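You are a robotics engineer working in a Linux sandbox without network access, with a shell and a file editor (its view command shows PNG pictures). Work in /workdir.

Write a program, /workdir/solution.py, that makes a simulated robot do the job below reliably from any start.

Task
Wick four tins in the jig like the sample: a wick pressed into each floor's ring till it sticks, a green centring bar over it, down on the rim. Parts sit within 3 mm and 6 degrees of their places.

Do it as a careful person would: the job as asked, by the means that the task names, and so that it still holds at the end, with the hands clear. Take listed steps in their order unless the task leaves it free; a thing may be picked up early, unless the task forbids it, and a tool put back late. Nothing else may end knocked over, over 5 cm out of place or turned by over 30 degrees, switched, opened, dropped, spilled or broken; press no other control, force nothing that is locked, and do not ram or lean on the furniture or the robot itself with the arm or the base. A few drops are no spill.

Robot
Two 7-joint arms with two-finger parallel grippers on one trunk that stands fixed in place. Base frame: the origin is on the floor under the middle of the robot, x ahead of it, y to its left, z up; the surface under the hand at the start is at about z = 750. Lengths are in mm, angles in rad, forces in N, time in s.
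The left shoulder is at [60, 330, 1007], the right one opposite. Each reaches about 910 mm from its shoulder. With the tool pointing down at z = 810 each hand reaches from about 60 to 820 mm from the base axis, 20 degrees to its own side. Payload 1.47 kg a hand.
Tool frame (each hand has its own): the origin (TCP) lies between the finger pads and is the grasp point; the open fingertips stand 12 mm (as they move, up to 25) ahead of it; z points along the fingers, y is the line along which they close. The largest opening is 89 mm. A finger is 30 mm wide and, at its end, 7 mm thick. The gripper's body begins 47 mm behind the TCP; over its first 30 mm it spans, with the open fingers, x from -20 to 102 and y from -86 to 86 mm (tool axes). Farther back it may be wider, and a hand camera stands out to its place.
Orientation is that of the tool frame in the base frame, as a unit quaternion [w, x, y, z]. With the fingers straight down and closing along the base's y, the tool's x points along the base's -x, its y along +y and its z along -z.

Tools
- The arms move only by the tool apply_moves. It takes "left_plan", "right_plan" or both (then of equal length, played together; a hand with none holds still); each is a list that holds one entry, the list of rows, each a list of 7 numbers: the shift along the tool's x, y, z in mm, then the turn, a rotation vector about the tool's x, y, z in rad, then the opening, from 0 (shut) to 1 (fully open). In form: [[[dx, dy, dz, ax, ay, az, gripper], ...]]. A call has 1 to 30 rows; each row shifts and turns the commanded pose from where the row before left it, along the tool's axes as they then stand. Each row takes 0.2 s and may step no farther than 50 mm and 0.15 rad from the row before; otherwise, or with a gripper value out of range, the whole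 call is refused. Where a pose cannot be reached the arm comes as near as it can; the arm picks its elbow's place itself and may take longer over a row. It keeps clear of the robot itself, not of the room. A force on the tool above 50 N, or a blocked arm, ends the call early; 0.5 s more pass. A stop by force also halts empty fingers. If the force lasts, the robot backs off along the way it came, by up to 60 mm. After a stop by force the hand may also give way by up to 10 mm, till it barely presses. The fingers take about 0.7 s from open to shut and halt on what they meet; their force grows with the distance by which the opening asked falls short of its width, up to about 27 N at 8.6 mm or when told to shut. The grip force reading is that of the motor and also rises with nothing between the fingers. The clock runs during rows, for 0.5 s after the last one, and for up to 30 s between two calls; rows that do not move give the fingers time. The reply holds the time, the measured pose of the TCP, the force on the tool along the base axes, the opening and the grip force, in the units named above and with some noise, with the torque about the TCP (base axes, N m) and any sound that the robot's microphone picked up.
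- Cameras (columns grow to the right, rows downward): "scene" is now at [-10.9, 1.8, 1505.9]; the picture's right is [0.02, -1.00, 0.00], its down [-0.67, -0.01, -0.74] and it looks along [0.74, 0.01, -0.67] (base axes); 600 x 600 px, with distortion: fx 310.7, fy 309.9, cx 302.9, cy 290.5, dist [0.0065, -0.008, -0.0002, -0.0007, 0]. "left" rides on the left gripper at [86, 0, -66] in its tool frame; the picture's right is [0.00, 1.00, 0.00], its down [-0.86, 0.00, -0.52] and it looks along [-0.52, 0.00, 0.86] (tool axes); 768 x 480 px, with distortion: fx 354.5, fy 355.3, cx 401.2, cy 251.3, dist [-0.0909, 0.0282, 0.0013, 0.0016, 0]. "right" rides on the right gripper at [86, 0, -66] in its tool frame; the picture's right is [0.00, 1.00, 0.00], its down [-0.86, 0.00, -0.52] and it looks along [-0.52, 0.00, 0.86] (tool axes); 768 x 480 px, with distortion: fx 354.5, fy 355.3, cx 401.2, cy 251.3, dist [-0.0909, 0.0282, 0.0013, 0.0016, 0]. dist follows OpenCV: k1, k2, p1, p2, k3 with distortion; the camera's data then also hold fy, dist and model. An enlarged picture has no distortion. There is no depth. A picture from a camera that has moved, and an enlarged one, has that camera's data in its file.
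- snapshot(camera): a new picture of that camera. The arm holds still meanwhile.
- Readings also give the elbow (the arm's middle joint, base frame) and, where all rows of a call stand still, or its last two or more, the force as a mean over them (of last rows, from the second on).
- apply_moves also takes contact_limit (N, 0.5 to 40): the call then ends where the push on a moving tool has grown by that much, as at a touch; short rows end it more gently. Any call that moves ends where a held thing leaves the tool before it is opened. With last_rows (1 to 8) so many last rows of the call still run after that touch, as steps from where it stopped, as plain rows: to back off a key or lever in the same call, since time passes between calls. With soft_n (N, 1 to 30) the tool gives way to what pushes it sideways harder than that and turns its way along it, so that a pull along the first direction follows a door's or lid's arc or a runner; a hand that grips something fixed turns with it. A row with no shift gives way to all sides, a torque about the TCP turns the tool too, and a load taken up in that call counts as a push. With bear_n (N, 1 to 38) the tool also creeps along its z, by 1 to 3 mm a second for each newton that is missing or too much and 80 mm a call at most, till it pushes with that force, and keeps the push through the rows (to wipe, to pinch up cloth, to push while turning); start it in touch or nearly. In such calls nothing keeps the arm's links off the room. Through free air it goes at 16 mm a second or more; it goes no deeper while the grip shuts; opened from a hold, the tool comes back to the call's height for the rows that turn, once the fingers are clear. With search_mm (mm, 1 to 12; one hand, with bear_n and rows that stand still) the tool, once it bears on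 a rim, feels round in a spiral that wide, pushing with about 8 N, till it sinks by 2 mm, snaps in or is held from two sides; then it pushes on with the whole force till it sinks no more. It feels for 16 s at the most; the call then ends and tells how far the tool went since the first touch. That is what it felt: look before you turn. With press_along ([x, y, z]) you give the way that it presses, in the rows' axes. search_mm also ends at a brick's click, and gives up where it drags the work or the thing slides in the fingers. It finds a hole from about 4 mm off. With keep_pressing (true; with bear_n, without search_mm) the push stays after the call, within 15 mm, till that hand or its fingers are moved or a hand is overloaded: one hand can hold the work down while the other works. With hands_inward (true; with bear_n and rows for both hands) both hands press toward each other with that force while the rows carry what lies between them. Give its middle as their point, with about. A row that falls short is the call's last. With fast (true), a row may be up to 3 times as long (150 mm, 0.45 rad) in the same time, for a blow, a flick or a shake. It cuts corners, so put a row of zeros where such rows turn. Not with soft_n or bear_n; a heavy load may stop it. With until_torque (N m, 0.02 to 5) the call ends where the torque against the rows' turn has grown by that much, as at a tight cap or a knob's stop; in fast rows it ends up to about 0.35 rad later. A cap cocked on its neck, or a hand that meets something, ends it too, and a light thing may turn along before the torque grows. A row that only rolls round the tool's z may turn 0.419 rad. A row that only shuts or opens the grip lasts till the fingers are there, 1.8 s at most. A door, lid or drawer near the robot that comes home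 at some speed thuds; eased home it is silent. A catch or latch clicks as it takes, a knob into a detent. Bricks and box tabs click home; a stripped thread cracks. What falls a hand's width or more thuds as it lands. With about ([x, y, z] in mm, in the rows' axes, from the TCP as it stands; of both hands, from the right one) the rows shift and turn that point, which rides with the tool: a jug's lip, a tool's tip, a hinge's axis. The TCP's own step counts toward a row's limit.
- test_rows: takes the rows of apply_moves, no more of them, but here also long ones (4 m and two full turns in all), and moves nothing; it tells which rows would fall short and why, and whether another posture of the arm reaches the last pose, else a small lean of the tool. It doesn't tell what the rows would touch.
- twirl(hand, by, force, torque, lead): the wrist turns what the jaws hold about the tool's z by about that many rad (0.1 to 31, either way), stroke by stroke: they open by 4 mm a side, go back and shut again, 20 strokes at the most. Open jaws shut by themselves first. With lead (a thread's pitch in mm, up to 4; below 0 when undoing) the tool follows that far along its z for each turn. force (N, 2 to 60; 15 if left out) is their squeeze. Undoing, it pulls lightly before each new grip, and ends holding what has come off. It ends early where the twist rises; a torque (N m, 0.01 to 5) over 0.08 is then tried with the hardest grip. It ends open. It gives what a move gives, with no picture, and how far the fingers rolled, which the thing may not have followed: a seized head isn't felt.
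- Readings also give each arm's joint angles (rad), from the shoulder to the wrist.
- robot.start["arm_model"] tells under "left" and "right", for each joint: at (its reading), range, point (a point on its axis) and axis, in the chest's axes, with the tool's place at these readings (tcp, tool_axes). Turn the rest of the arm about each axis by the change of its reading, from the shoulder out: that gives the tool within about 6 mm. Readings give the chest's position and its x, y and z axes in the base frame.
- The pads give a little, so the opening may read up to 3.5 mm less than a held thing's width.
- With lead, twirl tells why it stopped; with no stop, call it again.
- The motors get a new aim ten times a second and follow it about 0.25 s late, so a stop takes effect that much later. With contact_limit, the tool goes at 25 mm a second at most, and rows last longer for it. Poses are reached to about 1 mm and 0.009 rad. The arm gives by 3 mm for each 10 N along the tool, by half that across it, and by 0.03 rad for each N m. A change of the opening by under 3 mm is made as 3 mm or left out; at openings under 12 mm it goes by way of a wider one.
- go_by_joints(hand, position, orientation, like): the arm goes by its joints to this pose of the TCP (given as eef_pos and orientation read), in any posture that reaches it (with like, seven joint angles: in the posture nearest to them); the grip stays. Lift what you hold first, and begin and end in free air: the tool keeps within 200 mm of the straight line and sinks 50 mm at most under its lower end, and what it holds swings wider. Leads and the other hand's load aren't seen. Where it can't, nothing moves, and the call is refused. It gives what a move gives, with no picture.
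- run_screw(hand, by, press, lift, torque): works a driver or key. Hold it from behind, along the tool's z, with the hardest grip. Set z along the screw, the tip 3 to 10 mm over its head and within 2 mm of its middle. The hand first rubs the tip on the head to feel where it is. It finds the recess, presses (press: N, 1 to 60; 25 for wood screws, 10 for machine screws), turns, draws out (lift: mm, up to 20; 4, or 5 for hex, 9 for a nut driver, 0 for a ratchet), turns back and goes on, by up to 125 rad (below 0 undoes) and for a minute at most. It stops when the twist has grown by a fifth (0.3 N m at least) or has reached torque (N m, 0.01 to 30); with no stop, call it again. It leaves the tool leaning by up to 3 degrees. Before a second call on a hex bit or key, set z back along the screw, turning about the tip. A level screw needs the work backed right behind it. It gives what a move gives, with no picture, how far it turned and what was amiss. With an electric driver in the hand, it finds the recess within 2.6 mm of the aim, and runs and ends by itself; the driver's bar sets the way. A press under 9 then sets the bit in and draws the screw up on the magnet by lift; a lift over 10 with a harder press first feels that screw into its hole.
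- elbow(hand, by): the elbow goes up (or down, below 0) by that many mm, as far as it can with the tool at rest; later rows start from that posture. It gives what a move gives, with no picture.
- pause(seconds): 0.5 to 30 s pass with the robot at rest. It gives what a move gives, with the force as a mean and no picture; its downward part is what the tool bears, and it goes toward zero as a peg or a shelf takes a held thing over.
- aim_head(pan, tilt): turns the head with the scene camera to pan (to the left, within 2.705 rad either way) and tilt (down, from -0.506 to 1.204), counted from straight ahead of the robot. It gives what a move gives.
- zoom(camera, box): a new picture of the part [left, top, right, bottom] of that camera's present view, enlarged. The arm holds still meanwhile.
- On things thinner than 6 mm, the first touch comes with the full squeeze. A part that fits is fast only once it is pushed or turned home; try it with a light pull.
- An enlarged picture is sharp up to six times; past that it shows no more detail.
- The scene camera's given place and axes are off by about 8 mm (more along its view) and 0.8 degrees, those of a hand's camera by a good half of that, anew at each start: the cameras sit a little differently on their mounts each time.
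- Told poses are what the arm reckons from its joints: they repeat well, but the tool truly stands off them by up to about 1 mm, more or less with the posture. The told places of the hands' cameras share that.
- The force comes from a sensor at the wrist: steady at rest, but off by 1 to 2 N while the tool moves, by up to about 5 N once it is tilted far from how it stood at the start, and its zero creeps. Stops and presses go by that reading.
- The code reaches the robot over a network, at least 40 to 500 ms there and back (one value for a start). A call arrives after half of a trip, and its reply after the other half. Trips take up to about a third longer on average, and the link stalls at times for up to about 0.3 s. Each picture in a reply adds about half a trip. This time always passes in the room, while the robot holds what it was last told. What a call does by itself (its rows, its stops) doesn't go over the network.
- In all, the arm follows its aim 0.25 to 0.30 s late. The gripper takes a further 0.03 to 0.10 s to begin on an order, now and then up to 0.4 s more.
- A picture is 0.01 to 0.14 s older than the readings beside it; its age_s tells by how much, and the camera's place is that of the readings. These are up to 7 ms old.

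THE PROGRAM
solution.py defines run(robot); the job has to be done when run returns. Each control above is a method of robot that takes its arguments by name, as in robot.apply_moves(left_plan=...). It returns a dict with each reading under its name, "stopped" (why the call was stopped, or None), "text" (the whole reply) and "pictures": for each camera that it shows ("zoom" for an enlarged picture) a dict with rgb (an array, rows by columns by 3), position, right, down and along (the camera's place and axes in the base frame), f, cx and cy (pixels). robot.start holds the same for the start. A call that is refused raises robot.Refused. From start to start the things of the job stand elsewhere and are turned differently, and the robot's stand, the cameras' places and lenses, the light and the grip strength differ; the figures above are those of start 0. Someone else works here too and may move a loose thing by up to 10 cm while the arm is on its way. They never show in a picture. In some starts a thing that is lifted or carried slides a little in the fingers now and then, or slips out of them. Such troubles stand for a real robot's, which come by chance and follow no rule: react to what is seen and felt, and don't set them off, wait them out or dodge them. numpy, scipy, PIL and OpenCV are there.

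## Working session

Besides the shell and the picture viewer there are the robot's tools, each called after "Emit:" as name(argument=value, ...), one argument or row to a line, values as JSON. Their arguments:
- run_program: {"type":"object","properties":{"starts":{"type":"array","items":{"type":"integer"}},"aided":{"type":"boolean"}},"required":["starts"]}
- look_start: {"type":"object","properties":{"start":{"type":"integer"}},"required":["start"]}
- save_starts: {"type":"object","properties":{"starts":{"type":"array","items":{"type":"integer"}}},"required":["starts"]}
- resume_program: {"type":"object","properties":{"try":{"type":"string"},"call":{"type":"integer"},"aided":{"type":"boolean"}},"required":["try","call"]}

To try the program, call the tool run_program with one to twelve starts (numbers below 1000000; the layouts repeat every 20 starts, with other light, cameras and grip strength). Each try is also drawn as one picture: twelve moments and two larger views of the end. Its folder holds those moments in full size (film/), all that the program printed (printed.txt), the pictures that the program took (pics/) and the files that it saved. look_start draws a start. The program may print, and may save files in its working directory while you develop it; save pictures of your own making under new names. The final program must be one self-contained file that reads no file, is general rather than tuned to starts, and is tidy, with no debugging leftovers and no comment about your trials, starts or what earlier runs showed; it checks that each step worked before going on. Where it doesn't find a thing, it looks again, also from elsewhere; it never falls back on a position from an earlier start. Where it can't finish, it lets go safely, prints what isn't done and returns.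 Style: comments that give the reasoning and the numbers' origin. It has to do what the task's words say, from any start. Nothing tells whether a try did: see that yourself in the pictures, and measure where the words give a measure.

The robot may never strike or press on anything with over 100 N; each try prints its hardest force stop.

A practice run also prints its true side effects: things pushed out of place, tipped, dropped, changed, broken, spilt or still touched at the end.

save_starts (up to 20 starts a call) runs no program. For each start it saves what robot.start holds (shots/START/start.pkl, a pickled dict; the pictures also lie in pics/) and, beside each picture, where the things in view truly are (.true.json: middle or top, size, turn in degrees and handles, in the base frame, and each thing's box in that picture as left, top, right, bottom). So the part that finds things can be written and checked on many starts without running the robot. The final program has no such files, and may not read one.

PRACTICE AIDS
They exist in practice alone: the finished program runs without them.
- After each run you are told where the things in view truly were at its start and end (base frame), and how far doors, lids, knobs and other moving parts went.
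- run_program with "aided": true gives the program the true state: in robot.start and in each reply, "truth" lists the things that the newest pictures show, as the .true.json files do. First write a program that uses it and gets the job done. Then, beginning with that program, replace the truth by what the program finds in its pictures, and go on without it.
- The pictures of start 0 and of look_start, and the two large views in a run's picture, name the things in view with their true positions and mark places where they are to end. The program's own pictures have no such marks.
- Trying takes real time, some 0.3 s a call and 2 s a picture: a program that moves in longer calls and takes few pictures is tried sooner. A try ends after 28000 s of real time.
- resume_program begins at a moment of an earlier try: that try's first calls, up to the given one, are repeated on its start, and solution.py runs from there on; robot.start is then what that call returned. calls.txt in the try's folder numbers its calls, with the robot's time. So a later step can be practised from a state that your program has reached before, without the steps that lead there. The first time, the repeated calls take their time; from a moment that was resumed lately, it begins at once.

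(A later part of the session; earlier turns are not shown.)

```bash
cd /workdir; cat src/p2_arm.py; cat dev/debug.py
```

```text
# ------------------------------------------------------------------------------------ the arms

def waypoints(start, goal, step):
    """Poses along the straight line. A row may go 50 mm and 0.15 rad at most."""
    shift, turn = goal.p - start.p, rotvec(goal.R @ start.R.T)
    n = int(np.ceil(max(np.linalg.norm(shift) / step, np.linalg.norm(turn) / .145, 1)))
    return [start.moved(shift * k / n, turn * k / n) for k in range(1, n + 1)]


class Arm:
    """Rows count from the commanded pose, which is never told, so `aim` keeps track of it.

    A hand's `turn` is its yaw off the line from its shoulder, which is about the last joint's
    angle plus pi. Moves keep it between 0 and 2 pi, and so never run that joint into its stop.
    """

    def __init__(self, robot, side):
        self.robot, self.side = robot, side
        self.sign = 1 if side == 'left' else -1
        self.shoulder = np.array([60., 330. * self.sign, 1007.])     # from the robot's data
        self.fix, self.grip = np.zeros(6), 1.
        self.read(robot.start)
        self.aim, self.landings = self.pose, 1
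        self.lens = View(robot.start['pictures'][side], self.pose, self.opening, self.fix)

    def read(self, reply):
        w, x, y, z = reply[self.side + '_orientation']
        self.pose = Pose(reply[self.side + '_eef_pos'], Rotation.from_quat([x, y, z, w]).as_matrix())
        self.opening, self.force = reply[self.side + '_opening'], reply[self.side + '_force']
        self.joints = reply[self.side + '_joint angles']

    def azimuth(self, p):
        return bearing(p - self.shoulder)

    def posed(self, p, turn, lean=0.):
        return Pose(p, attitude(self.azimuth(p) + self.sign * turn, lean))

    def turn_of(self, pose):
        return self.sign * (yaw_and_lean(pose.R)[0] - self.azimuth(pose.p)) % (2 * np.pi)

    def reaches(self, pose):
        """From the arm model: the wrist lies 247 mm behind the TCP and 76 mm aside, and the arm
        is stretched when that point is 649 mm from the shoulder."""
        back = pose(-247 * UP) - self.shoulder
        axial = back @ pose.R[:, 2]
        radial = np.sqrt(max(back @ back - axial ** 2, 0))
        return np.hypot(axial, radial - 76) < 640 and .3 < self.turn_of(pose) < 5.9

    def nearest(self, p, turn, lean):
        """The pose at p, drawn toward the shoulder as far as the reach demands."""
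        inward = -10 * heading(self.azimuth(p))
        poses = (self.posed(p + k * inward, turn, lean) for k in range(60))
        return next(filter(self.reaches, poses), self.aim)

    def viewpoint(self, eye):
        """The pose with the camera at `eye`, looking down; short of it, it looks out toward it.
        Within 290 mm of the shoulder the elbow would be folded to its end."""
        eye = at(self.shoulder, eye[2]) + max(apart(eye, self.shoulder), 290) * heading(self.azimuth(eye))
        wanted = eye - self.posed(eye, np.pi, STRAIGHT_DOWN).R @ CAMERA
        got = self.nearest(wanted, np.pi, STRAIGHT_DOWN).p
        return self.posed(got, np.pi, STRAIGHT_DOWN - min(apart(got, wanted) / 300, .35))

    def call(self, control, **arguments):
        try:
            return getattr(self.robot, control)(**arguments)
        except self.robot.Refused as refusal:
            raise Mishap(f'{control} was refused ({refusal})') from None

    def plan(self, poses):
        rows = [a.inverse() * b for a, b in zip([self.aim] + poses, poses)]
        return {self.side + '_plan': [[[*r.p.tolist(), *rotvec(r.R).tolist(), float(self.grip)] for r in rows]]}

    def can_follow(self, poses):
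        """A long way is thinned out to the 30 rows of one call."""
        some = poses[::-(len(poses) // 30 + 1)][::-1]
        return 'fall short' not in self.call('test_rows', **self.plan(some))['text']

    def follow(self, poses):
        """Goes along the poses, unless a joint comes to its end. Tells whether it got there."""
        with suppress(FellShort):
            if self.can_follow(poses):
                self.play([pose for a, b in zip([self.aim] + poses, poses) for pose in waypoints(a, b, 49.)])
                return True
        return False

    def wound_up(self):
        """Passing near the shoulder leaves the first and third joints turned against each other."""
        return max(abs(self.joints[0]), abs(self.joints[2])) > 2.3

    def change_posture(self, goal, height):
        """For where a joint would reach its end: by the joints to the goal, arriving with them in
        mid-range. That swings the hand about, so it is done from high up."""
        start, end = (self.nearest(at(pose.p, max(pose.p[2], height)), self.turn_of(pose), yaw_and_lean(pose.R)[1])
                      for pose in (self.aim, goal))
        with suppress(FellShort):
            self.line(start)
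        if self.pose.p[2] < height - 30:
            raise Mishap(f'the {self.side} arm cannot rise')
        x, y, z, w = Rotation.from_matrix(end.R).as_quat().tolist()
        self.read(self.call('go_by_joints', hand=self.side, position=end.p.tolist(), orientation=[w, x, y, z],
                            like=[0., .6, 0., 1.7, 0., 1.2, float(self.turn_of(end) - np.pi)]))
        self.aim, self.landings = self.pose, 1
        if np.linalg.norm(self.pose.p - end.p) > 10:
            raise Mishap(f'the {self.side} arm did not get there')
        self.line(goal)

    def play(self, poses, **options):
        """One row per pose. Tells whether a touch ended it; any other stop is a mishap."""
        for first in range(0, len(poses), 30):
            start, batch = self.aim, poses[first:first + 30]
            reply = self.call('apply_moves', **self.plan(batch), **options)
            self.read(reply)
            stop, way = reply['stopped'], batch[-1].p - start.p
            if stop and 'as much as was asked' in stop:
                got = unit(way) * (unit(way) @ (self.pose.p - start.p))
                self.aim, self.landings = Pose(start.p + got, batch[-1].R), 1
                return True
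            if stop or 'out of reach' in reply['text']:
                self.aim, self.landings = self.pose, 1
                if stop:
                    raise Mishap(f'the {self.side} arm {stop.split(";")[0]}')
                raise FellShort(f'the {self.side} arm fell short')
            self.aim = batch[-1]
            if np.linalg.norm(way) > 2:         # landings scatter by 0.5 mm round the aim: average
                self.landings = min(self.landings + 1, 6)
                self.aim = self.aim.moved((self.pose.p - self.aim.p) / self.landings)
        return False

    def line(self, goal, step=40., **options):
        return self.play(waypoints(self.aim, goal, step), **options)

    def settle(self, goal, near=.6, level=.015):
        """Lands this near to the goal in plan, and this near to level.

        The arm ignores an error under 1 mm and 8 mrad, so small corrections don't work. It is
        sent aside by more than that and comes in anew, till it happens to land well.
        """
        idle = self.force[2]
        for _ in range(10):
            if self.force[2] > idle + 2.5:      # it touches: stay higher
                goal = goal.moved(2 * UP)
            tilt = rotvec(self.pose.R @ goal.R.T)
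            askew = np.linalg.norm(tilt[:2]) > level
            if not askew and apart(self.pose.p, goal.p) < near and abs(self.pose.p[2] - goal.p[2]) < 1.2:
                return
            self.play(waypoints(self.aim, goal.moved(2.5 * UP, .02 * askew * goal.R[:, 0]), 10.) + [goal])
            miss = self.pose.p - goal.p, rotvec(self.pose.R @ goal.R.T) * askew
            self.aim = self.aim.moved(miss[0] / 4, miss[1] / 5)

    def rise(self, by, step=25.):
        self.line(self.aim.moved(by * UP), step)

    def press(self, force, idle):
        """Bears straight down with this force for a second and a half. The sensor's zero creeps
        by more than that force, so it counts from `idle`, a reading taken in free air."""
        for _ in range(5):
            self.play([self.aim] * 8, bear_n=max(idle + force, 1.), press_along=(-UP @ self.aim.R).tolist())
            borne = self.force[2] - idle
            sunk = self.pose.p[2] - .4 * borne  # the commanded pose stays as deep as the arm gave
            self.aim, self.landings = Pose(at(self.aim.p, sunk), self.aim.R), 1
            if borne > .6 * force:
                return

    def jaws(self, grip):
        self.grip = min(grip, 1.)
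        self.play([self.aim])

    def path(self, goal, step, bulge=0.):
        """Level poses from the present one to the goal, bowed out sideways by `bulge` mm."""
        turn = self.joints[6] + np.pi + wrap(self.turn_of(self.aim) - self.joints[6] - np.pi)
        start = np.array([turn, yaw_and_lean(self.aim.R)[1]])
        change = np.array([self.turn_of(goal), yaw_and_lean(goal.R)[1]]) - start
        way = at(goal.p - self.aim.p, 0)
        aside = bulge * np.cross(UP, unit(way))
        pace = np.hypot(np.linalg.norm(way), np.pi * bulge)
        spin = np.linalg.norm(change) + pace / 240          # 240 mm: the nearest to the shoulder
        shares = np.linspace(0, 1, int(max(pace / step, spin / .14)) + 2)
        return [self.posed(self.aim.p + s * way + np.sin(np.pi * s) * aside, *(start + s * change))
                for s in shares]

    def look(self, points=None):
        """A picture from this hand's camera; an enlarged one of the points, if any are given."""
        if points is None:
            picture = self.call('snapshot', camera=self.side)['pictures'][self.side]
        else:
            self.lens.correct(self.fix)
            uv = self.lens.project((self.lens.tool * self.pose.inverse())(points))
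            frame = np.array(self.lens.clear.shape[::-1])
            half = frame / 2 * np.clip(np.max((np.ptp(uv, axis=0) + 60) / frame), 1 / 6, 1)
            middle = np.clip((uv.min(0) + uv.max(0)) / 2, half, frame - half)
            box = [int(v) for v in (*(middle - half), *(middle + half))]
            picture = self.call('zoom', camera=self.side, box=box)['pictures']['zoom']
        return View(picture, self.pose, self.opening, self.fix)


# ------------------------------------------------------------------------------ keeping clear

Block = namedtuple('Block', 'pose half radius top')     # an obstacle: in plan, a rounded rectangle


def block_round(part):
    frame = Pose(0 * UP, rot(bearing(part.pose.R[:, 0 if part.kind is BAR else 2]) * UP))
    points = frame.inverse()(part.points)
    low, high = points.min(0), points.max(0)
    half = (high - low)[:2] / 2
    return Block(Pose(frame((low + high) / 2), frame.R), half, half.min() - 2, high[2])


def beside(points, block):
    """How far each point lies outside the block, in plan."""
    corner = np.abs(block.pose.inverse()(points)[:, :2]) - block.half + block.radius
    return np.linalg.norm(np.maximum(corner, 0), axis=1) - block.radius


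def clearance(points, blocks):
    """The least gap, as far as it is under 10 mm."""
    low = [points[points[:, 2] < block.top + 10] for block in blocks]
    return min([10.] + [np.maximum(beside(p, block), p[:, 2] - block.top).min()
                        for p, block in zip(low, blocks) if len(p)])


def lift_needed(points, blocks, floor):
    """By how much the points have to rise to pass over the floor and all blocks."""
    lifts = [block.top + SPARE - np.min(points[beside(points, block) < 12, 2], initial=np.inf) for block in blocks]
    return max(lifts + [floor - points[:, 2].min()])


@lru_cache
def hand_points(opening):
    """Points all over the fingers, their links, the body, the camera and the wrist. The spans, in
    tool axes, come from the robot's data and from its pictures."""
    spans = [((-9, 9), (-66 - opening / 4, 66 + opening / 4), (-60, -42)),
             ((-32, 32), (-62, 62), (-130, -56)), ((32, 102), (-25, 25), (-100, -47)),
             ((-55, 55), (-55, 55), (-260, -130))]
    points = []
    for box in finger_boxes(opening) + [np.array(list(product(*span))) for span in spans]:
        low, high = box.min(0), box.max(0)
        pitch = 9 if high[2] > -45 else 14      # under a wick's block, which is 14 wide
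        grid = np.array(list(product(*(np.linspace(a, b, int((b - a) / pitch) + 2) for a, b in zip(low, high)))))
        points.append(grid[np.any((grid == low) | (grid == high), 1)])
    return np.concatenate(points)



# ===== dev layer =====
import json as _json, time as _time, traceback as _tb
_log = open('log.txt', 'w'); _meta = open('meta.jsonl', 'w')
np.set_printoptions(precision=1, suppress=True, linewidth=250)
STATE = dict(t=0, truth=[], tag='', job=None, seen={}, fit='')
NAMES = {'tin': 'candle tin', 'wick': 'tabbed wick', 'bar': 'centring bar'}
def LOG(*a): _log.write(' '.join(map(str, a)) + '\n'); _log.flush()
def true_near(kind, p):
    l = [t for t in STATE['truth'] if t['name'] == NAMES[kind.name]]
    return min(l, key=lambda t: np.linalg.norm(np.array(t['centre']) - p)) if l else None
def versus(kind, pose):
    c = pose(UP * {'tin': 21, 'wick': 38, 'bar': 8}[kind.name]); t = true_near(kind, c)
    return f"[{kind.name} {pose.p} tilt {np.degrees(pose.tilt):.1f}" + (f" err {c - t['centre']} truetilt {t['tilt']}]" if t else "]")
def _tl(q): return np.round(Rotation.from_quat([*q[1:], q[0]]).as_matrix()[:2, 2] * 1e3).astype(int).tolist()
class Spy:
    def __init__(s, r): s.r = r; s.start = r.start; s.Refused = r.Refused; s.n = 0
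    def __getattr__(s, name):
        def call(**k):
            rep = getattr(s.r, name)(**k); s.n += 1
            STATE['t'] = rep.get('t', STATE['t']); STATE['truth'] = rep.get('truth') or STATE['truth']; STATE['n'] = s.n
            if name == 'apply_moves':
                side = 'left' if 'left_plan' in k else 'right'
                LOG(f"    #{s.n} {side[0]} t={rep['t']} n={len(k[side+'_plan'][0])} at={rep[side+'_eef_pos']} F={rep[side+'_force']} op={rep[side+'_opening']} tl={_tl(rep[side+'_orientation'])} M={rep[side+'_torque']} J={np.round(rep[side+'_joint angles'],1)}",
                    {a: b for a, b in k.items() if a in ('bear_n', 'contact_limit')} or '', (rep['stopped'] or '')[:90], *[l[:200] for l in rep['text'].split('\n') if 'reach' in l or 'sound' in l or 'hear' in l])
            return rep
        return call
_look = Arm.look
def look(self, points=None):
    v = _look(self, points); q = Rotation.from_matrix(self.pose.R).as_quat()
    job = STATE['job']
    _meta.write(_json.dumps(dict(tag=STATE['tag'], n=STATE['n'], t=STATE['t'], side=self.side, p=self.pose.p.tolist(), q=[q[3], *q[:3]], opening=self.opening, fix=self.fix.tolist(),
                                 jig=job.jig and [*job.jig.p, job.jig.yaw], hold=job.hold and [*job.hold.p, *rotvec(job.hold.R)], truth=STATE['truth'])) + '\n'); _meta.flush()
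    LOG(f"    #{STATE['n']} PIC {STATE['tag']}")
    return v
Arm.look = look
_fit = fit
def fit(*a, **k):
    r = _fit(*a, **k); STATE.setdefault('sups', []).append(round(float(r[1]), 2)); STATE['fit'] = f"x={np.array2string(r[0], precision=2)} sup={r[1]:.2f}"; return r
def _wrap(name, after=None):
    f = getattr(Job, name)
    def g(self, *a, **k):
        STATE['job'] = self; old = STATE['tag']; STATE['tag'] = name + ''.join(' ' + x.kind.name for x in a if isinstance(x, Part)) + ''.join(' ' + x for x in a if isinstance(x, str))
        tag = STATE['tag']; t0 = _time.process_time(); STATE['sups'] = []
        try: r = f(self, *a, **k)
        except Mishap as m:
            LOG(f"!! {tag}: {m}", STATE.get('fit')); raise
        finally: STATE['tag'] = old
        LOG(f"{tag} ({_time.process_time() - t0:.1f}s):", after(self, r, *a) if after else '')
        return r
    setattr(Job, name, g)
def _held(j): return versus((j.held.kind if j.held else WICK), j.arm.pose * j.hold)
def _g(arm, t): return f"{arm.side} {t.p} turn {arm.turn_of(t):.2f} lean {yaw_and_lean(t.R)[1]:.2f}"
_wrap('find_and_calibrate', lambda j, r: f"{j.jig.p} yaw {j.jig.yaw:.3f} fix {j.left.fix[:3]} {j.left.fix[3:]*1e3} right {j.right.fix[:3]} {j.right.fix[3:]*1e3} {STATE['fit'][-8:]}")
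_wrap('take_stock', lambda j, r, *a: '\n  loose ' + '\n        '.join(versus(p.kind, p.pose) + f' {p.score:.2f}' for p in j.loose) + '\n  seated ' + '\n         '.join(' '.join(versus(p.kind, p.pose) + f' {p.score:.2f}' for p in k.parts.values()) for k in j.pockets))
_wrap('follow_jig', lambda j, r, *a: f"{r} {j.jig.p} yaw {j.jig.yaw:.3f} {STATE['fit']}")
_wrap('measure', lambda j, r, p, *a: versus(p.kind, p.pose) + ' ' + STATE['fit'])
_wrap('check_hold', lambda j, r: _held(j) + f" first {STATE['sups'][0]} best {max(STATE['sups'])}")
_wrap('choose_grasp', lambda j, r, arm, p, g: r[0] and f"{_g(arm, r[0].tool)} jaws {r[0].jaws} goal {r[1].p}")
_wrap('sight', lambda j, r, t: f"{STATE['fit']}")
_wrap('off_centre', lambda j, r, t: f"{_f(j, r)} {STATE['fit'][-8:]}")
def _f(j, v, R=None): return np.round(((j.arm.aim.R if R is None else R).T @ at(v, 0))[:2], 1).tolist()
def _surveyed(j, r, k, parts):
    s = f"stick {np.round(k.stick[:2], 2).tolist()} {STATE['fit'][-8:]}"
    if BAR in parts:
        w, t, part = parts[WICK], parts[TIN], parts[BAR]; R = part.pose.R
        s = f"FINAL {j.pockets.index(k) + 1} hole-stick {_f(j, part.pose(16 * UP) - w.pose.p, R)} hole-tin {_f(j, part.pose.p - t.pose.p, R)} tin {_f(j, t.pose.p - k.floor.p, R)} dz {part.pose.p[2] - t.pose.p[2] - 36:.1f} tilt {R[2, 0] * 1e3:.0f},{R[2, 1] * 1e3:.0f} stick {_f(j, k.stick, R)}"
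    return s
_wrap('survey', _surveyed)
_wrap('approach', lambda j, r, p, g: _note(f" |{min(range(4), key=lambda k: apart(j.pockets[k].floor.p, p.pose.p)) + 1}") if j.tins_round(p) else '')
_wrap('find_tab', lambda j, r: _held(j) + ' ' + STATE['fit'])
_wrap('lower', lambda j, r, f, *a: f"over {r:.1f} {_held(j)} {STATE['fit']}")
def _note(t): STATE['presses'] = STATE.get('presses', '') + t; return t
_press = Arm.press
def press(self, f, idle):
    _press(self, f, idle); j = STATE['job']; now = self.pose * j.hold; pocket = min(j.pockets, key=lambda k: apart(k.floor.p, now.p))
    _note(' ' + str(j.pockets.index(pocket) + 1)); LOG(f"press F {self.force} idle {idle} over {self.pose.R.T @ (now.p - pocket.place_of(WICK).p)} " + versus(WICK, now))
Arm.press = press
_wrap('lifts_tin', lambda j, r, t: _note('+' if r else '-'))
for _n in ('set_tin', 'set_wick', 'set_bar', 'shift', 'free_hand', 'put_down', 'scan'): _wrap(_n)
_cp = Arm.change_posture
def change_posture(self, *a):
    LOG('change_posture', self.side); _note(' cp'); return _cp(self, *a)
Arm.change_posture = change_posture

def rock_test(job, pocket):
    """Lifts the tin with its bar on and tilts it both ways: a loose wick rocks by 4 degrees. Needs the aid."""
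    arm, tin, bar = job.left, pocket.parts[TIN], pocket.parts[BAR]
    STATE['tag'] = 'pm'
    options = [Pose(tin.pose(28 * UP) - PINCH * attitude(y, l)[:, 2], attitude(y, l)) for y in (bar.pose.yaw, bar.pose.yaw + np.pi) for l in (0, .1, -.1, .2, -.2, .3, -.3)]
    tool = min(options, key=lambda t: abs(arm.turn_of(t) - 1.9) + 9 * (not arm.reaches(t.moved(50 * UP))) + 5 * abs(yaw_and_lean(t.R)[1]))
    arm.grip = .76; job.travel(job.hover(tool)); arm.line(tool, 20.); arm.settle(tool); job.close_on(tin, 58.); job.held = None
    arm.rise(100, 15.); up = arm.aim
    up = up.moved(-heading(arm.azimuth(up.p)) * max(apart(up.p, arm.shoulder) - 450, 0)); arm.line(up, 15.)
    total = []
    for way in (1, -1):
        d = []
        for a in (.5, .57, .64):
            goal = up.moved(0, way * a * up.R[:, 1]); arm.play([arm.aim.moved(0, rotvec(goal.R @ arm.aim.R.T) * k / 12) for k in range(1, 13)] if a == .5 else [goal])
            arm.look()
            t, w = true_near(TIN, arm.pose.p), true_near(WICK, arm.pose.p); d.append(w['tilt'] - t['tilt'])
        total.append(np.mean(d)); arm.play([arm.aim.moved(0, rotvec(up.R @ arm.aim.R.T) * k / 12) for k in range(1, 13)])
    arm.line(job.hand_for(pocket.floor.p + 100 * UP), 15.); arm.line(job.hand_for(pocket.floor.p + 16 * UP), 15.); arm.settle(job.hand_for(pocket.floor.p + 16 * UP))
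    job.lower(pocket.floor.p[2] - .5, 2.5, 8.); job.let_go(tin, pocket.floor.p[2]); arm.line(job.hover(arm.aim), 20.)
    for k in (WICK, BAR): pocket.parts[k].pose = Pose(at(tin.pose.p, pocket.parts[k].pose.p[2]), pocket.parts[k].pose.R)
    return f"{'S' if sum(total) < 2 else 'x'}({total[0]:.1f},{total[1]:.1f})"

def post_mortem(job):
    res = ''
    job.use(job.left)
    for pocket in job.pockets:
        try: res += ' ' + (rock_test(job, pocket) if BAR in pocket.parts else '?')
        except Mishap as m: res += ' !'; LOG('PM', m); job.free_hand()
    return res

CHAOS = globals().get('CHAOS', {})
_rng = np.random.default_rng(globals().get('SEED', 0))
_play = Arm.play
def play(self, poses, **o):
    job = STATE['job']
    if CHAOS and job and job.held and self.grip == 0 and 'bear_n' not in o and STATE.get('drops', 0) < CHAOS.get('most', 99):
        way = np.linalg.norm(np.diff([q.p for q in [self.aim] + poses], axis=0), axis=1)
        hit = np.nonzero((_rng.random(len(poses)) < CHAOS.get(job.held.kind.name, 0) * np.minimum(way / 20 + .1, 1)) & (way > 1.) & np.array([(q * job.hold).p[2] > job.table + 19 for q in poses]))[0]
        if len(hit):
            k = hit[0]; STATE['drops'] = STATE.get('drops', 0) + 1
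            if k and _play(self, poses[:k], **o): return True
            LOG('DROP', versus(job.held.kind, self.pose * job.hold), 'from jig', (self.pose * job.hold).p - job.jig.p); _note(' D' + job.held.kind.name[0])
            self.grip = (self.opening + 7) / 89
            try: _play(self, (poses[k:k + 2] if not o else []) + [self.aim if o else poses[k:k + 2][-1]] * 2)
            except Mishap: pass
            self.jaws(0.)
            raise Mishap('chaos')
    return _play(self, poses, **o)
Arm.play = play

def run(robot):
    job = Job(Spy(robot)); STATE['job'] = job
    global _rng; _rng = np.random.default_rng(int(abs(job.left.pose.p[0] * 10 + job.right.pose.p[1] * 1000)) + globals().get('SEED', 0))
    finish(job)

_take = Job.take_stock
def take_stock(self, number):
    """Dev guard: stop when five rounds pass without progress."""
    done = sum(len(k.parts) + k.pressed for k in self.pockets) + STATE.get('drops', 0) * 100
    STATE['idle'] = STATE.get('idle', 0) + 1 if done == STATE.get('done') else 0; STATE['done'] = done
    if STATE['idle'] > globals().get('PATIENCE', 5): raise RuntimeError('no progress')
    return _take(self, number)
Job.take_stock = take_stock

if globals().get('ONLY_TIDY'):
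    Job.can_do = lambda *a: (_ for _ in ()).throw(RuntimeError('tidy over'))

def finish(job):
    try:
        job.work(); job.report()
        print('presses', STATE.get('presses'), 't', STATE['t'], 'cpu', round(_time.process_time()))
        LOG('END', [versus(p.kind, p.pose) for k in job.pockets for p in k.parts.values()])
        if POST: print('bonds', post_mortem(job))
    except Exception:
        print(_tb.format_exc()[-900:]); LOG(_tb.format_exc())
```

```bash
cd /workdir; for r in 080_start2309 080_start2714; do echo "== $r"; grep -n -B12 -A3 '^!!' runs/$r/log.txt | cut -c1-200 | head -60; done
```

```text
== 080_start2309
162-    #141 l t=183.8 n=12 at=[664.2, 342.3, 880.7] F=[0.8, -0.6, -0.3] op=88.7 tl=[365, 132] M=[0.06, 0.04, 0.05] J=[-0.3  0.4  0.3  2.  -0.5  0.5 -2.4]  
163-    #142 PIC measure tin where it was
164-measure tin where it was (0.0s): [tin [671.8 345.7 749.2] tilt 0.0 err [-1.2  1.7 -0.8] truetilt 0] x=[0.56 0.43 0.  ] sup=0.92
165-    #143 l t=184.7 n=1 at=[665.2, 342.9, 865.8] F=[0.8, -0.5, -0.7] op=88.7 tl=[362, 134] M=[0.06, 0.01, 0.03] J=[-0.3  0.4  0.3  2.  -0.5  0.5 -2.4]  
166-    #144 l t=188.2 n=4 at=[665.4, 343.4, 794.5] F=[0.6, -0.8, -0.6] op=88.7 tl=[362, 134] M=[0.1, 0.01, 0.07] J=[-0.2  0.5  0.2  2.  -0.7  0.3 -2.2] {'contact_limit': 5} 
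167-    #145 PIC measure tin between the fingers
168-measure tin between the fingers (0.0s): [tin [671.3 345.2 749.2] tilt 0.0 err [-1.7  1.2 -0.8] truetilt 0] x=[-0.56 -0.51  0.  ] sup=0.60
169-approach tin (0.1s): 
170-    #146 l t=190.0 n=1 at=[665.4, 343.2, 795.1] F=[0.4, -0.4, 2.1] op=58.0 tl=[367, 131] M=[0.04, 0.0, 0.05] J=[-0.2  0.5  0.2  2.  -0.7  0.3 -2.2]  
171-    #148 l t=191.8 n=5 at=[664.5, 343.1, 915.3] F=[0.7, -0.3, -0.8] op=58.0 tl=[365, 133] M=[0.06, 0.0, 0.02] J=[-0.3  0.3  0.4  2.  -0.4  0.6 -2.5]  
172-    #150 l t=194.7 n=11 at=[523.1, 200.1, 837.1] F=[0.5, -0.6, -0.9] op=58.0 tl=[319, 225] M=[0.09, -0.03, 0.02] J=[ 0.   0.1  0.3  2.3 -0.8  0.5 -1.5]  
173-    #151 PIC check_hold
174:!! check_hold: the tin is not seen in the fingers x=[ 0.21  0.26 -0.22 -0.01] sup=0.04
175:!! set_tin: the tin is not seen in the fingers x=[ 0.21  0.26 -0.22 -0.01] sup=0.04
176-    #154 l t=197.3 n=7 at=[544.3, 320.3, 835.2] F=[0.3, -0.8, -0.9] op=58.0 tl=[278, 273] M=[0.13, -0.03, 0.04] J=[-0.1  0.1  0.2  2.4 -0.8  0.5 -1.6]  
177-    #155 l t=202.4 n=28 at=[543.8, 319.4, 795.2] F=[0.6, -0.6, -0.3] op=58.0 tl=[278, 272] M=[0.1, 0.0, 0.05] J=[-0.1  0.3  0.1  2.3 -0.9  0.4 -1.5] {'contact_limit': 3.0} stopped in row 23 (left 
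178-    #156 l t=203.4 n=1 at=[543.6, 319.5, 795.0] F=[0.4, -0.6, -0.6] op=66.0 tl=[277, 274] M=[0.09, -0.01, 0.04] J=[-0.1  0.3  0.1  2.3 -0.9  0.4 -1.5]  
== 080_start2714
208-    #174 l t=235.6 n=1 at=[553.3, 183.3, 807.1] F=[2.1, 0.7, -0.8] op=57.9 tl=[-23, -23] M=[0.06, -0.02, 0.01] J=[ 2.3 -1.3 -1.6  1.9 -1.3  1.4 -1.6]  
209-    #175 l t=236.9 n=3 at=[553.4, 183.2, 806.2] F=[1.0, 1.1, 2.8] op=57.9 tl=[-21, -22] M=[0.11, -0.06, 0.01] J=[ 2.3 -1.3 -1.6  1.9 -1.3  1.4 -1.6] {'contact_limit': 8.0} 
210-lower (0.0s): over 1.0 [tin [554.2 183.8 759.7] tilt 0.5 err [ 2.1  1.9 -3.3] truetilt 2] x=[-2.87 -0.73  0.  ] sup=0.89
211-    #176 PIC measure tin in its pocket
212-measure tin in its pocket (0.0s): [tin [556.3 184.6 759.2] tilt 0.0 err [ 4.3  2.6 -3.8] truetilt 2] x=[ 2.06  0.82 -0.  ] sup=0.70
213-off_centre tin (0.0s): [-2.6, -0.5] sup=0.89
214-    #177 l t=238.3 n=1 at=[553.2, 182.8, 804.8] F=[0.3, -0.2, 0.0] op=65.6 tl=[-29, -24] M=[0.04, 0.05, 0.0] J=[ 2.3 -1.3 -1.6  1.9 -1.3  1.4 -1.6]  
215-    #178 l t=239.8 n=4 at=[553.2, 184.0, 877.0] F=[0.3, 0.3, -0.1] op=65.6 tl=[-28, -26] M=[-0.04, 0.04, -0.01] J=[ 2.3 -1.2 -1.5  1.9 -1.2  1.5 -1.6]  
216-    #179 PIC measure tin in its place
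217-measure tin in its place (0.0s): [tin [553.2 183.6 759.2] tilt 0.0 err [ 2.2  1.6 -2.8] truetilt 0] x=[-1.   -0.21  0.06] sup=0.90
218-    #180 PIC set_tin
219-follow_jig (0.0s): False [516.1 140.7 769.2] yaw -0.005 x=[-2.99 -3.01  0.01] sup=0.11
220:!! set_tin: the tin is off its place x=[-2.99 -3.01  0.01] sup=0.11
221-    #181 l t=241.4 n=1 at=[553.1, 183.9, 876.7] F=[0.2, 0.2, -0.2] op=65.6 tl=[-29, -24] M=[-0.03, 0.03, -0.01] J=[ 2.3 -1.2 -1.5  1.9 -1.2  1.5 -1.6]  
222-free_hand (0.0s): 
223-    #183 l t=247.8 n=28 at=[440.0, 514.3, 934.2] F=[0.3, 0.6, -0.1] op=0.0 tl=[466, 218] M=[-0.04, 0.02, 0.01] J=[ 0.8 -1.1 -1.2  2.6 -1.4  1.   0.9]  
```

```bash
cd /workdir; sed -n 172,213p runs/080_start2714/log.txt | cut -c1-210
```

```text
measure tin where it was (0.0s): [tin [496.4 505.9 749.3] tilt 1.5 err [ 0.3  2.3 -0.7] truetilt 0] x=[-0.55  0.35  0.04] sup=0.90
    #152 l t=208.1 n=1 at=[496.9, 505.7, 859.5] F=[0.1, 0.2, -0.3] op=88.8 tl=[0, -7] M=[-0.02, 0.01, 0.01] J=[ 1.5 -1.2 -1.5  2.1 -1.2  1.5 -1.5]  
    #153 l t=211.5 n=4 at=[497.2, 504.9, 793.2] F=[0.1, 0.1, -0.3] op=88.8 tl=[0, -7] M=[0.0, 0.01, -0.01] J=[ 1.5 -1.3 -1.6  2.1 -1.3  1.4 -1.5] {'contact_limit': 5} 
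    #154 PIC measure tin between the fingers
measure tin between the fingers (0.0s): [tin [496.7 505.9 749.3] tilt 1.5 err [ 0.5  2.4 -0.7] truetilt 0] x=[ 0.27 -0.   -0.08] sup=0.60
approach tin (0.1s): 
    #155 l t=213.7 n=1 at=[497.1, 505.0, 793.6] F=[0.2, 0.0, -0.2] op=57.9 tl=[0, -7] M=[0.0, 0.03, -0.01] J=[ 1.5 -1.3 -1.6  2.1 -1.3  1.4 -1.5]  
    #157 l t=214.9 n=1 at=[497.2, 505.1, 810.6] F=[0.4, 0.0, -0.4] op=57.9 tl=[0, -10] M=[0.0, 0.07, 0.0] J=[ 1.5 -1.3 -1.6  2.1 -1.3  1.4 -1.5]  
    #159 l t=219.2 n=17 at=[563.5, 188.5, 834.7] F=[0.2, 0.1, -0.1] op=57.9 tl=[-27, -24] M=[-0.01, 0.02, 0.0] J=[ 2.3 -1.3 -1.6  1.9 -1.2  1.5 -1.6]  
    #160 PIC check_hold
check_hold (0.0s): [tin [564.  189.  788.2] tilt 0.5 err [ 3.   3.2 -2.8] truetilt 2] first 0.78 best 0.78
    #161 l t=220.8 n=2 at=[562.1, 186.5, 837.0] F=[0.1, -0.1, -0.1] op=57.9 tl=[-25, -23] M=[0.03, 0.01, -0.01] J=[ 2.3 -1.3 -1.6  1.9 -1.2  1.5 -1.6]  
    #162 l t=221.9 n=2 at=[563.1, 186.8, 835.7] F=[0.1, 0.1, -0.4] op=57.9 tl=[-26, -26] M=[-0.01, 0.0, -0.01] J=[ 2.3 -1.3 -1.6  1.9 -1.2  1.5 -1.6]  
    #163 l t=226.8 n=21 at=[563.8, 187.8, 806.8] F=[1.8, 3.5, 3.9] op=57.9 tl=[-19, -22] M=[0.11, -0.07, 0.01] J=[ 2.3 -1.3 -1.6  1.9 -1.3  1.4 -1.6] {'contact_limit': 8.0} 
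lower (0.0s): over 1.6 [tin [564.7 188.4 760.3] tilt 0.6 err [ 2.5  2.5 -2.7] truetilt 3] x=[1.3  0.5  2.15 0.  ] sup=0.78
    #164 PIC measure tin in its pocket
measure tin in its pocket (0.0s): [tin [566.5 189.7 759.2] tilt 0.0 err [ 4.5  3.7 -3.8] truetilt 3] x=[1.85 1.27 0.  ] sup=0.57
off_centre tin (0.0s): [-3.2, -0.3] sup=0.91
    #165 l t=228.0 n=1 at=[560.3, 186.1, 808.0] F=[0.9, 1.3, -1.3] op=57.9 tl=[-24, -21] M=[0.08, -0.08, 0.0] J=[ 2.3 -1.3 -1.6  1.9 -1.3  1.4 -1.6]  
    #166 l t=229.3 n=3 at=[560.3, 185.7, 806.6] F=[0.8, 3.3, 2.4] op=57.9 tl=[-22, -20] M=[0.15, -0.07, 0.01] J=[ 2.3 -1.3 -1.6  1.9 -1.3  1.4 -1.6] {'contact_limit': 8.0} 
lower (0.0s): over 1.4 [tin [561.1 186.4 760.1] tilt 0.4 err [ 3.   2.5 -2.9] truetilt 2] x=[-2.9  -1.34  0.  ] sup=0.91
    #167 PIC measure tin in its pocket
measure tin in its pocket (0.0s): [tin [562.8 187.3 759.2] tilt 0.0 err [ 4.8  3.3 -3.8] truetilt 2] x=[ 1.71  0.94 -0.  ] sup=0.70
off_centre tin (0.0s): [-2.7, -0.6] sup=0.88
    #168 l t=230.5 n=1 at=[557.7, 184.8, 808.4] F=[1.1, 0.8, -1.0] op=57.9 tl=[-23, -23] M=[0.01, -0.09, -0.01] J=[ 2.3 -1.3 -1.6  1.9 -1.3  1.4 -1.6]  
    #169 l t=231.8 n=3 at=[557.8, 184.8, 806.6] F=[0.2, 1.1, 3.7] op=57.9 tl=[-23, -23] M=[0.05, -0.01, 0.0] J=[ 2.3 -1.3 -1.6  1.9 -1.3  1.4 -1.6] {'contact_limit': 8.0} 
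lower (0.0s): over 1.4 [tin [558.5 185.3 760.1] tilt 0.5 err [ 2.4  2.5 -2.9] truetilt 2] x=[-2.7 -0.8  0. ] sup=0.88
    #170 PIC measure tin in its pocket
measure tin in its pocket (0.0s): [tin [560.  186.2 759.2] tilt 0.0 err [ 4.   3.2 -3.8] truetilt 2] x=[1.46 0.89 0.  ] sup=0.71
off_centre tin (0.0s): [-2.4, -0.3] sup=0.95
    #171 l t=233.1 n=1 at=[555.4, 184.1, 807.8] F=[1.7, 1.6, -0.9] op=57.9 tl=[-25, -23] M=[0.05, 0.06, -0.01] J=[ 2.3 -1.3 -1.6  1.9 -1.3  1.4 -1.6]  
    #172 l t=234.4 n=3 at=[555.9, 183.5, 806.3] F=[-0.5, 1.6, 3.1] op=57.9 tl=[-23, -23] M=[0.08, 0.03, 0.01] J=[ 2.3 -1.3 -1.6  1.9 -1.3  1.4 -1.6] {'contact_limit': 8.0} 
lower (0.0s): over 1.1 [tin [556.6 184.  759.8] tilt 0.5 err [ 2.5  2.2 -3.2] truetilt 2] x=[-2.26 -0.94  0.  ] sup=0.95
    #173 PIC measure tin in its pocket
measure tin in its pocket (0.0s): [tin [558.2 185.3 759.2] tilt 0.0 err [ 4.2  3.3 -3.8] truetilt 2] x=[ 1.62  1.3  -0.  ] sup=0.70
off_centre tin (0.0s): [-2.9, -0.8] sup=0.89
    #174 l t=235.6 n=1 at=[553.3, 183.3, 807.1] F=[2.1, 0.7, -0.8] op=57.9 tl=[-23, -23] M=[0.06, -0.02, 0.01] J=[ 2.3 -1.3 -1.6  1.9 -1.3  1.4 -1.6]  
    #175 l t=236.9 n=3 at=[553.4, 183.2, 806.2] F=[1.0, 1.1, 2.8] op=57.9 tl=[-21, -22] M=[0.11, -0.06, 0.01] J=[ 2.3 -1.3 -1.6  1.9 -1.3  1.4 -1.6] {'contact_limit': 8.0} 
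lower (0.0s): over 1.0 [tin [554.2 183.8 759.7] tilt 0.5 err [ 2.1  1.9 -3.3] truetilt 2] x=[-2.87 -0.73  0.  ] sup=0.89
    #176 PIC measure tin in its pocket
measure tin in its pocket (0.0s): [tin [556.3 184.6 759.2] tilt 0.0 err [ 4.3  2.6 -3.8] truetilt 2] x=[ 2.06  0.82 -0.  ] sup=0.70
off_centre tin (0.0s): [-2.6, -0.5] sup=0.89
```

```bash
cd /workdir; cat dev/before.py; ls runs/080_start2309/pics | head -80 | tr '\n' ' '; grep -n "151\b" runs/080_start2309/calls.txt | head -3
```

```text
"""python dev/before.py RUN CALL N: the last N pictures taken up to that call"""
import sys,glob,re
run,call,n=sys.argv[1],int(sys.argv[2]),int(sys.argv[3])
L=[l.split() for l in open(f'/workdir/runs/{run}/calls.txt')]
calls=[int(l[0]) for l in L if len(l)>3 and l[3] in('snapshot','zoom')]
fs=sorted((f for f in glob.glob(f'/workdir/runs/{run}/pics/*.png') if '/000_' not in f),key=lambda f:int(re.search(r'/(\d+)_',f[f.rindex('/'):]).group(1)))
print(*[f for c,f in zip(calls,fs) if c<=call][-n:])
000_left.json 000_left.png 000_right.json 000_right.png 000_scene.json 000_scene.png 006_left.json 006_left.png 009_left.json 009_left.png 012_left.json 012_left.png 016_left.json 016_left.png 020_left.json 020_left.png 023_left.json 023_left.png 026_left.json 026_left.png 030_left.json 030_left.png 033_left.json 033_left.png 041_right.json 041_right.png 045_right.json 045_right.png 048_right.json 048_right.png 051_right.json 051_right.png 055_right.json 055_right.png 058_right.json 058_right.png 065_left.json 065_left.png 068_left.json 068_left.png 071_left.json 071_left.png 075_left.json 075_left.png 078_left.json 078_left.png 081_left.json 081_left.png 085_left.json 085_left.png 088_left.json 088_left.png 092_left.json 092_left.png 095_left.json 095_left.png 105_zoom.json 105_zoom.png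 108_zoom.json 108_zoom.png 115_zoom.json 115_zoom.png 119_zoom.json 119_zoom.png 122_zoom.json 122_zoom.png 125_zoom.json 125_zoom.png 128_zoom.json 128_zoom.png 132_zoom.json 132_zoom.png 135_zoom.json 135_zoom.png 136_left.json 136_left.png 139_zoom.json 139_zoom.png 143_zoom.json 143_zoom.png 151:151 194.7 s zoom
```

```bash
cd /workdir; cat src/p4_find.py
```

```text
# ---------------------------------------------------------------------------- finding things

AREA = np.array([[-330., -560.], [200., 560.]])         # round the jig's middle
SAMPLE_PLACE, SAMPLE_HALF = np.array([200., 75., 0.]), np.array([65., 170.])   # its strip behind the jig
SURE, LEAST = .62, .5                       # scores: look-alikes stay under the second


class Plan:
    """Resamples pictures onto a level grid, on which a part has its true size and shape."""

    def __init__(self, views, low, high, step=1.5):
        self.views, self.step = views, step
        x, y = np.mgrid[low[0]:high[0]:step, low[1]:high[1]:step]
        self.grid = np.dstack([x, y, 0 * x]).astype(np.float32)

    def layers(self, z):
        return [view.sample(self.grid + z * UP) for view in self.views]

    def offsets(self, radius):
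        n = int(radius / self.step)
        return np.mgrid[-n:n + 1, -n:n + 1] * self.step

    def pool(self, layers, measure):
        """The sum of a measure of colour over the views that see each cell, and their number."""
        return sum(measure(colour) * clear for colour, clear in layers), sum(1. * clear for _, clear in layers)

    def mean(self, pooled, kernel):
        kernel = kernel / np.abs(kernel).sum()
        total, seen = fftconvolve(pooled[0], kernel, 'same').real, fftconvolve(pooled[1], np.abs(kernel), 'same')
        return total / np.maximum(seen, .7)

    def contrast(self, layers, cue, disc, ring):
        """By how much the cue is greater in a ring round each cell than in a disc on it."""
        pooled, r = self.pool(layers, lambda colour: colour @ cue), np.hypot(*self.offsets(ring[1]))
        return self.mean(pooled, 1. * ((r >= ring[0]) & (r <= ring[1]))) - self.mean(pooled, 1. * (r <= disc))

    def roundness(self, layers, radius, blur=1.5):
        """How well the edges round each cell run along a circle of this radius, from -1 to 1."""
        def direction(colour):
            slope = cv2.Sobel(colour, cv2.CV_32F, 0, 1) + 1j * cv2.Sobel(colour, cv2.CV_32F, 1, 0)
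            doubled = (slope / 8) ** 2 @ np.ones(3, np.float32)     # squared: the step's sign drops out
            return doubled / (np.abs(doubled) + .03 ** 2)
        x, y = self.offsets(radius + 3 * blur)
        kernel = np.exp(-.5 * ((np.hypot(x, y) - radius) / blur) ** 2 - 2j * np.arctan2(y, x))
        return self.mean(self.pool(layers, direction), kernel)

    def peaks(self, score, least, spacing, z, yaws=0.):
        """The score's peaks, each with its pose."""
        score, yaws, found = score.copy(), yaws + 0 * score, []
        while score.max() > least and len(found) < 12:
            cell = np.unravel_index(np.argmax(score), score.shape)
            found.append((score[cell], Pose(self.grid[cell] + z * UP, rot(yaws[cell] * UP))))
            score[np.linalg.norm(self.grid - self.grid[cell], axis=2) < spacing] = -1
        return found


def find_jig(plan, table):
    """Four circles on a square: empty pockets, or the rims of tins in them."""
    z = table + JIG_TOP
    rings = np.maximum(plan.roundness(plan.layers(z), (BORE + MOUTH) / 2, 2.),
                       plan.roundness(plan.layers(table + POCKET_FLOOR + TIN_HEIGHT), RIM_RADIUS, 2.))
    yaws = np.radians(np.arange(-45, 45, 2))
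    scores = np.array([np.min([ndimage.shift(rings, -(rot(yaw * UP) @ c)[:2] / plan.step, order=0)
                               for c in pocket_centres()], 0) for yaw in yaws])
    return [pose for _, pose in plan.peaks(scores.max(0), .15, 150, z, yaws[scores.argmax(0)])[:1]]


def spot_tins(plan, foot):
    """Rims that are greyer inside than their surroundings, and not black like the dishes."""
    layers = plan.layers(foot + TIN_HEIGHT)
    grey, dark = (plan.contrast(layers, cue, 24, (33, 42)) for cue in (WARM, LIGHT))
    return plan.peaks(plan.roundness(layers, RIM_RADIUS) * (grey > .12) * (dark < .8), .25, 45, foot)


def spot_tabs(plan, foot):
    """Grey discs on the yellow plate, on the table or on wood."""
    layers = plan.layers(foot + TAB_TOP)
    grey = plan.contrast(layers, WARM, 6, (9, 13))
    return plan.peaks(plan.roundness(layers, TAB_RADIUS, 1.) * np.clip(grey / .15, 0, 1), .2, 14, foot)


def spot_bars(plan, foot):
    """Green rectangles of the bar's size with no green round them."""
    green = plan.pool(plan.layers(foot + BAR_TOP - 4), lambda c: np.clip((c @ (LIME - WARM) - .25) / .3, 0, 1))
    x, y = plan.offsets(BAR_HALF + 14)
    share, yaws, scores = green[0] / np.maximum(green[1], 1), np.radians(np.arange(0, 180, 7.5)), []
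    for yaw in yaws:
        outside = np.maximum(np.abs(x * np.cos(yaw) + y * np.sin(yaw)) - BAR_HALF,
                             np.abs(y * np.cos(yaw) - x * np.sin(yaw)) - BAR_SIDE)
        inside, fringe = outside < 0, np.abs(outside - 4) < 4
        scores.append(cv2.filter2D(share, -1, inside / inside.sum() - fringe / fringe.sum()))
    return plan.peaks(np.max(scores, 0), .3, 25, foot, yaws[np.argmax(scores, 0)])


def stick_evidence(views, middles, axes, spots):
    """How much it looks like a stick at the spots along each of some lines, from 0 to 1."""
    points = middles[:, None] + spots[:, None] * axes[:, None]
    total, count = 0, 0
    for view in views:
        uv = view.project(points).astype(np.float32)
        run = (uv[:, -1] - uv[:, 0]) @ [1, 1j]
        lines, clear = view.read(view.lines, uv), view.read(view.clear, uv) > 0
        clear[clear] = ~view.behind_wall(points[clear])
        along = (lines @ [1, 1j] * np.exp(-2j * np.angle(run))[:, None]).real
        weight = clear * np.clip(np.abs(run) / np.ptp(spots) * 3, 0, 1)[:, None]    # end-on, it is a dot
        total, count = total + weight * np.clip(along / .12 - .15, 0, 1), count + weight
    return total / (count + .5)


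def spot_sticks(views, table):
    """Wicks that lie anyhow. A thin cream line in one picture is swept through the heights at
    which its ends could be, till it falls on such a line in the other pictures too."""
    heights = table + np.array(list(product(np.arange(1, 100, 3.), repeat=2))).T[..., None]
    found = []
    for view in views:
        strong = (np.linalg.norm(view.lines, axis=2) > .1).astype(np.uint8) * view.clear
        segments = cv2.HoughLinesP(strong, 1, np.pi / 180, 40, minLineLength=30, maxLineGap=3)
        for ends in [] if segments is None else segments.reshape(-1, 2, 2):
            rays = view.rays(ends)[:, None]
            a, b = view.origin + rays * (heights - view.origin[2]) / rays[..., 2:]
            fits = np.linalg.norm(b - a, axis=1) < WICK_LENGTH + 5
            if fits.any():
                middles, axes = (a + b)[fits] / 2, unit(b - a)[fits]
                score = stick_evidence(views, middles, axes, np.linspace(-24, 24, 7)).mean(1)
                found += [(score.max(), middles[score.argmax()], axes[score.argmax()])]
    spots, poses = np.arange(-100., 101), []
    template = np.r_[np.ones(46), np.full(20, 2.), np.full(10, -3.)] / 86       # foot + 10 to past the tip
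    for _, middle, axis in (line for line in found if line[0] > .25):
        for axis in (axis, -axis):
            score = np.correlate(stick_evidence(views, middle[None], axis[None], spots)[0], template)
            poses.append((score.max(), Pose(middle + (spots[score.argmax()] - 10) * axis, swing_onto(UP, axis))))
    return poses


# Per kind: its search, and the heights over the table at which it stands off the jig and on it.
SEARCHES = {TIN: (spot_tins, [0], [POCKET_FLOOR, JIG_TOP]),
            WICK: (spot_tabs, [0, PLATE_TOP], [POCKET_FLOOR, POCKET_FLOOR + TIN_FLOOR, JIG_TOP]),
            BAR: (spot_bars, [0, PLATE_TOP], [JIG_TOP, 35, POCKET_FLOOR + TIN_HEIGHT - BOSS])}


class Stock:
    """Finds the parts in pictures from above: the four of each kind that fit the pictures best."""

    def __init__(self, views, jig):
        self.views, self.jig, self.table = views, jig, jig.p[2] - JIG_TOP
        self.plan, self.parts = Plan(views, jig.p[:2] + AREA[0], jig.p[:2] + AREA[1]), []
        for view in views:
            view.rims = []
        for kind in ORDER:
            self.parts += [part for part in self.find(kind)[:4] if part.score > LEAST]
            for view in views:
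                view.rims = [tin.pose(TIN_HEIGHT * UP) for tin in self.of(TIN)]

    def of(self, kind):
        return [part for part in self.parts if part.kind is kind]

    def complete(self):
        """Whether all twelve stand upright and were seen well, from two places at least."""
        return sum(part.score > SURE and part.pose.tilt < .05 and len(self.seeing(part)) > 1
                   for part in self.parts) == 12

    def refined(self, views, jig):
        """The pictures disagree by a millimetre or two, as the arm's postures do. So each camera is
        shifted till the jig and the plainest parts fall into place, and then all is sought anew."""
        for view in views:
            marks = [(FAR_OUTLINES[part.kind], part.pose) for part in self.parts
                     if part.kind is not WICK and part.score > SURE and part.pose.tilt < .01 and view.sees(part.middle)]
            edges = join([placed(*mark, view.origin) for mark in marks + [(jig_outline_with(self.of(TIN), jig), jig)]])
            x, _ = fit([view], lambda eye: edges, lambda x: Pose(0 * UP).moved(x[:3], x[3] * UP, view.origin),
                       [2, 2, 2, .005], (4., 2., 1.))
            view.origin, view.axes = view.origin - x[:3], view.axes @ rot(x[3] * UP)
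        return Stock(views, jig)

    def on_jig(self, p, margin=0.):
        return np.abs(self.jig.inverse()(p)[:2]).max() < JIG_HALF + margin

    def plausible(self, part):
        """In the work area, not the sample, and neither in the table nor in mid-air."""
        offset, height = (part.middle - self.jig.p)[:2], part.points[:, 2].min() - self.table
        return (np.all(offset > AREA[0]) and np.all(offset < AREA[1])
                and np.any(np.abs(offset - SAMPLE_PLACE[:2]) > SAMPLE_HALF)
                and -5 < height < (65 if self.on_jig(part.middle, 30) else 20))

    def seeing(self, part):
        return [view for view in self.views if view.sees(part.middle)]

    def best(self, parts, count, spacing):
        """The best ones, leaving out those that mostly stand in line with a better one."""
        kept = []
        for part in sorted(filter(self.plausible, parts), key=lambda part: -part.score):
            sights = [unit(part.middle - view.origin) for view in self.seeing(part)]
            if sights and len(kept) < count and all(
                    np.median(np.linalg.norm(np.cross(sights, other.middle - part.middle), axis=1)) > spacing
                    for other in kept):
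                kept.append(part)
        return kept

    def fitted(self, guess, fitter, reaches):
        kind, views = guess.kind, self.seeing(guess)
        if not views:
            return Part(kind, guess.pose, 0.)
        potted = kind is WICK and any(apart(tin.pose.p, guess.pose.p) < TIN_RADIUS for tin in self.parts)
        outline = stick_outline if potted and fitter is fit_flat else FAR_OUTLINES[kind]
        pose, score = fitter(views, outline, guess.pose, reaches)
        if kind is WICK:
            spots = np.arange(52 if potted else 30, 87., 2)             # the last four lie past the tip
            evidence = stick_evidence(views, pose.p[None], pose.R[None, :, 2], spots)[0]
            score = np.sqrt(score * max(evidence[:-6].mean() - evidence[-4:].mean(), 0))
        if kind is BAR and abs(pose.R[2, 2]) < .5:
            score -= .3 * shows_hole(views, pose)
        on_plate = abs(pose.p[2] - self.table - PLATE_TOP) < 1          # near ties go to what is usual
        score -= .08 * (pose.tilt > .01) + .05 * (fitter is fit_free) + .05 * on_plate * (-1 if kind is WICK else 1)
        if kind is TIN and min(apart(pose.p, centre) for centre in self.jig(pocket_centres())) < 4:
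            score *= 1.3                        # a bar may hide a quarter of its rim
        if kind is not BAR:                     # round parts get their y level, to be pinched along it
            pose = Pose(pose.p, rot(bearing(pose.R[:, 2]) * UP) @ rot(pose.tilt * Y))
        return Part(kind, pose, score)

    def find(self, kind):
        search, off, on = SEARCHES[kind]
        guesses = [Part(kind, pose, score) for level in off + on
                   for score, pose in search(self.plan, self.table + level) if self.on_jig(pose.p) == (level in on)]
        guesses = sorted(filter(self.plausible, guesses), key=lambda guess: -guess.score)[:14]
        if kind is TIN:
            guesses += [Part(TIN, Pose(at(centre, self.table + POCKET_FLOOR))) for centre in self.jig(pocket_centres())]
        if kind is WICK:
            guesses += [Part(WICK, tin.pose.moved(TIN_FLOOR * UP)) for tin in self.parts]
        if kind is BAR:
            guesses = [rolled(guess, k * np.pi / 2) for guess in guesses for k in range(4)]
        found = self.best([self.fitted(guess, fit_flat, (5., 3., 2.)) for guess in guesses], 6, kind.spacing)
        if sum(part.score > .85 for part in found) < 4:
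            rough = [self.fitted(guess, fit_free, (8., 5., 3.)) for guess in self.slanted(kind, found)]
            found += [self.fitted(part, fit_free, (5., 3., 2.)) for part in rough if part.score > .2]
        return self.best(found, 7, kind.spacing)

    def slanted(self, kind, found):
        """Guesses for parts that rest on nothing level."""
        if kind is WICK:
            sticks = [Part(WICK, pose, score) for score, pose in spot_sticks(self.views, self.table)]
            return [guess for way in (1, -1)    # either end may be the foot
                    for guess in self.best([s for s in sticks if way * s.pose.R[:, 2] @ [1, 1, 3] > 0], 14, 5)]
        return [Part(kind, part.pose.moved(0, pitch * np.cross(UP, part.pose.R[:, 0]), part.middle)) for part in found
                for pitch in ((0, .5, -.5) if kind is BAR else [0])]


def shows_hole(views, bar):
    """Whether there is a dark spot amid the side that is taken to lie on top, as a share of the views."""
    side = BAR_SIDE * np.sign(bar.R[2, 1])
    face = bar([[(x, side, BAR_TOP / 2 + z) for x in range(-6, 7)] for z in range(-4, 5)])
    lights = [view.sample(face)[0] @ LIGHT for view in views]
    return np.mean([np.max(np.median(light, 1) - light.min(1)) > .5 for light in lights])


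def rolled(bar, angle):
    """The bar turned about its length, resting at the same level."""
    turned = Part(BAR, bar.pose.moved(0, angle * bar.pose.R[:, 0], bar.middle))
    return Part(BAR, turned.pose.moved((bar.points[:, 2].min() - turned.points[:, 2].min()) * UP))
```

```bash
cd /workdir; python dev/sheet.py 2 $(python dev/before.py 080_start2309 151 4); for r in 079_start2309 079_start2714 079_start2820 079_start2117; do echo == $r; cat runs/$r/printed.txt; done; cat dev/sheet.py
```

```text
== 079_start2309
Looking again: the tin is not seen in the fingers.
All four tins are wicked.
== 079_start2714
Looking again: the tin is not between the fingers.
Looking again: the tin is not in its pocket.
All four tins are wicked.
== 079_start2820
Looking again: the tin is not in its pocket.
Looking again: the wick does not bear on the floor of its tin.
Looking again: the tin is not in its pocket.
All four tins are wicked.
== 079_start2117
Looking again: the tin is not between the fingers.
All four tins are wicked.
import cv2,glob,numpy as np,sys
f=sys.argv[2:]; n=int(sys.argv[1]); w=min(768,1728//n); h=w*480//768
ims=[]
for x in f:
    im=cv2.resize(cv2.imread(x),(w,h),interpolation=cv2.INTER_AREA); cv2.putText(im,x.split('/')[-1][:-4],(3,14),0,.5,(0,255,255),1); ims.append(im)
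ims+=[ims[0]*0]*(-len(ims)%n)
cv2.imwrite('/workdir/pics/a.png',np.vstack([np.hstack(ims[i:i+n]) for i in range(0,len(ims),n)]))
```

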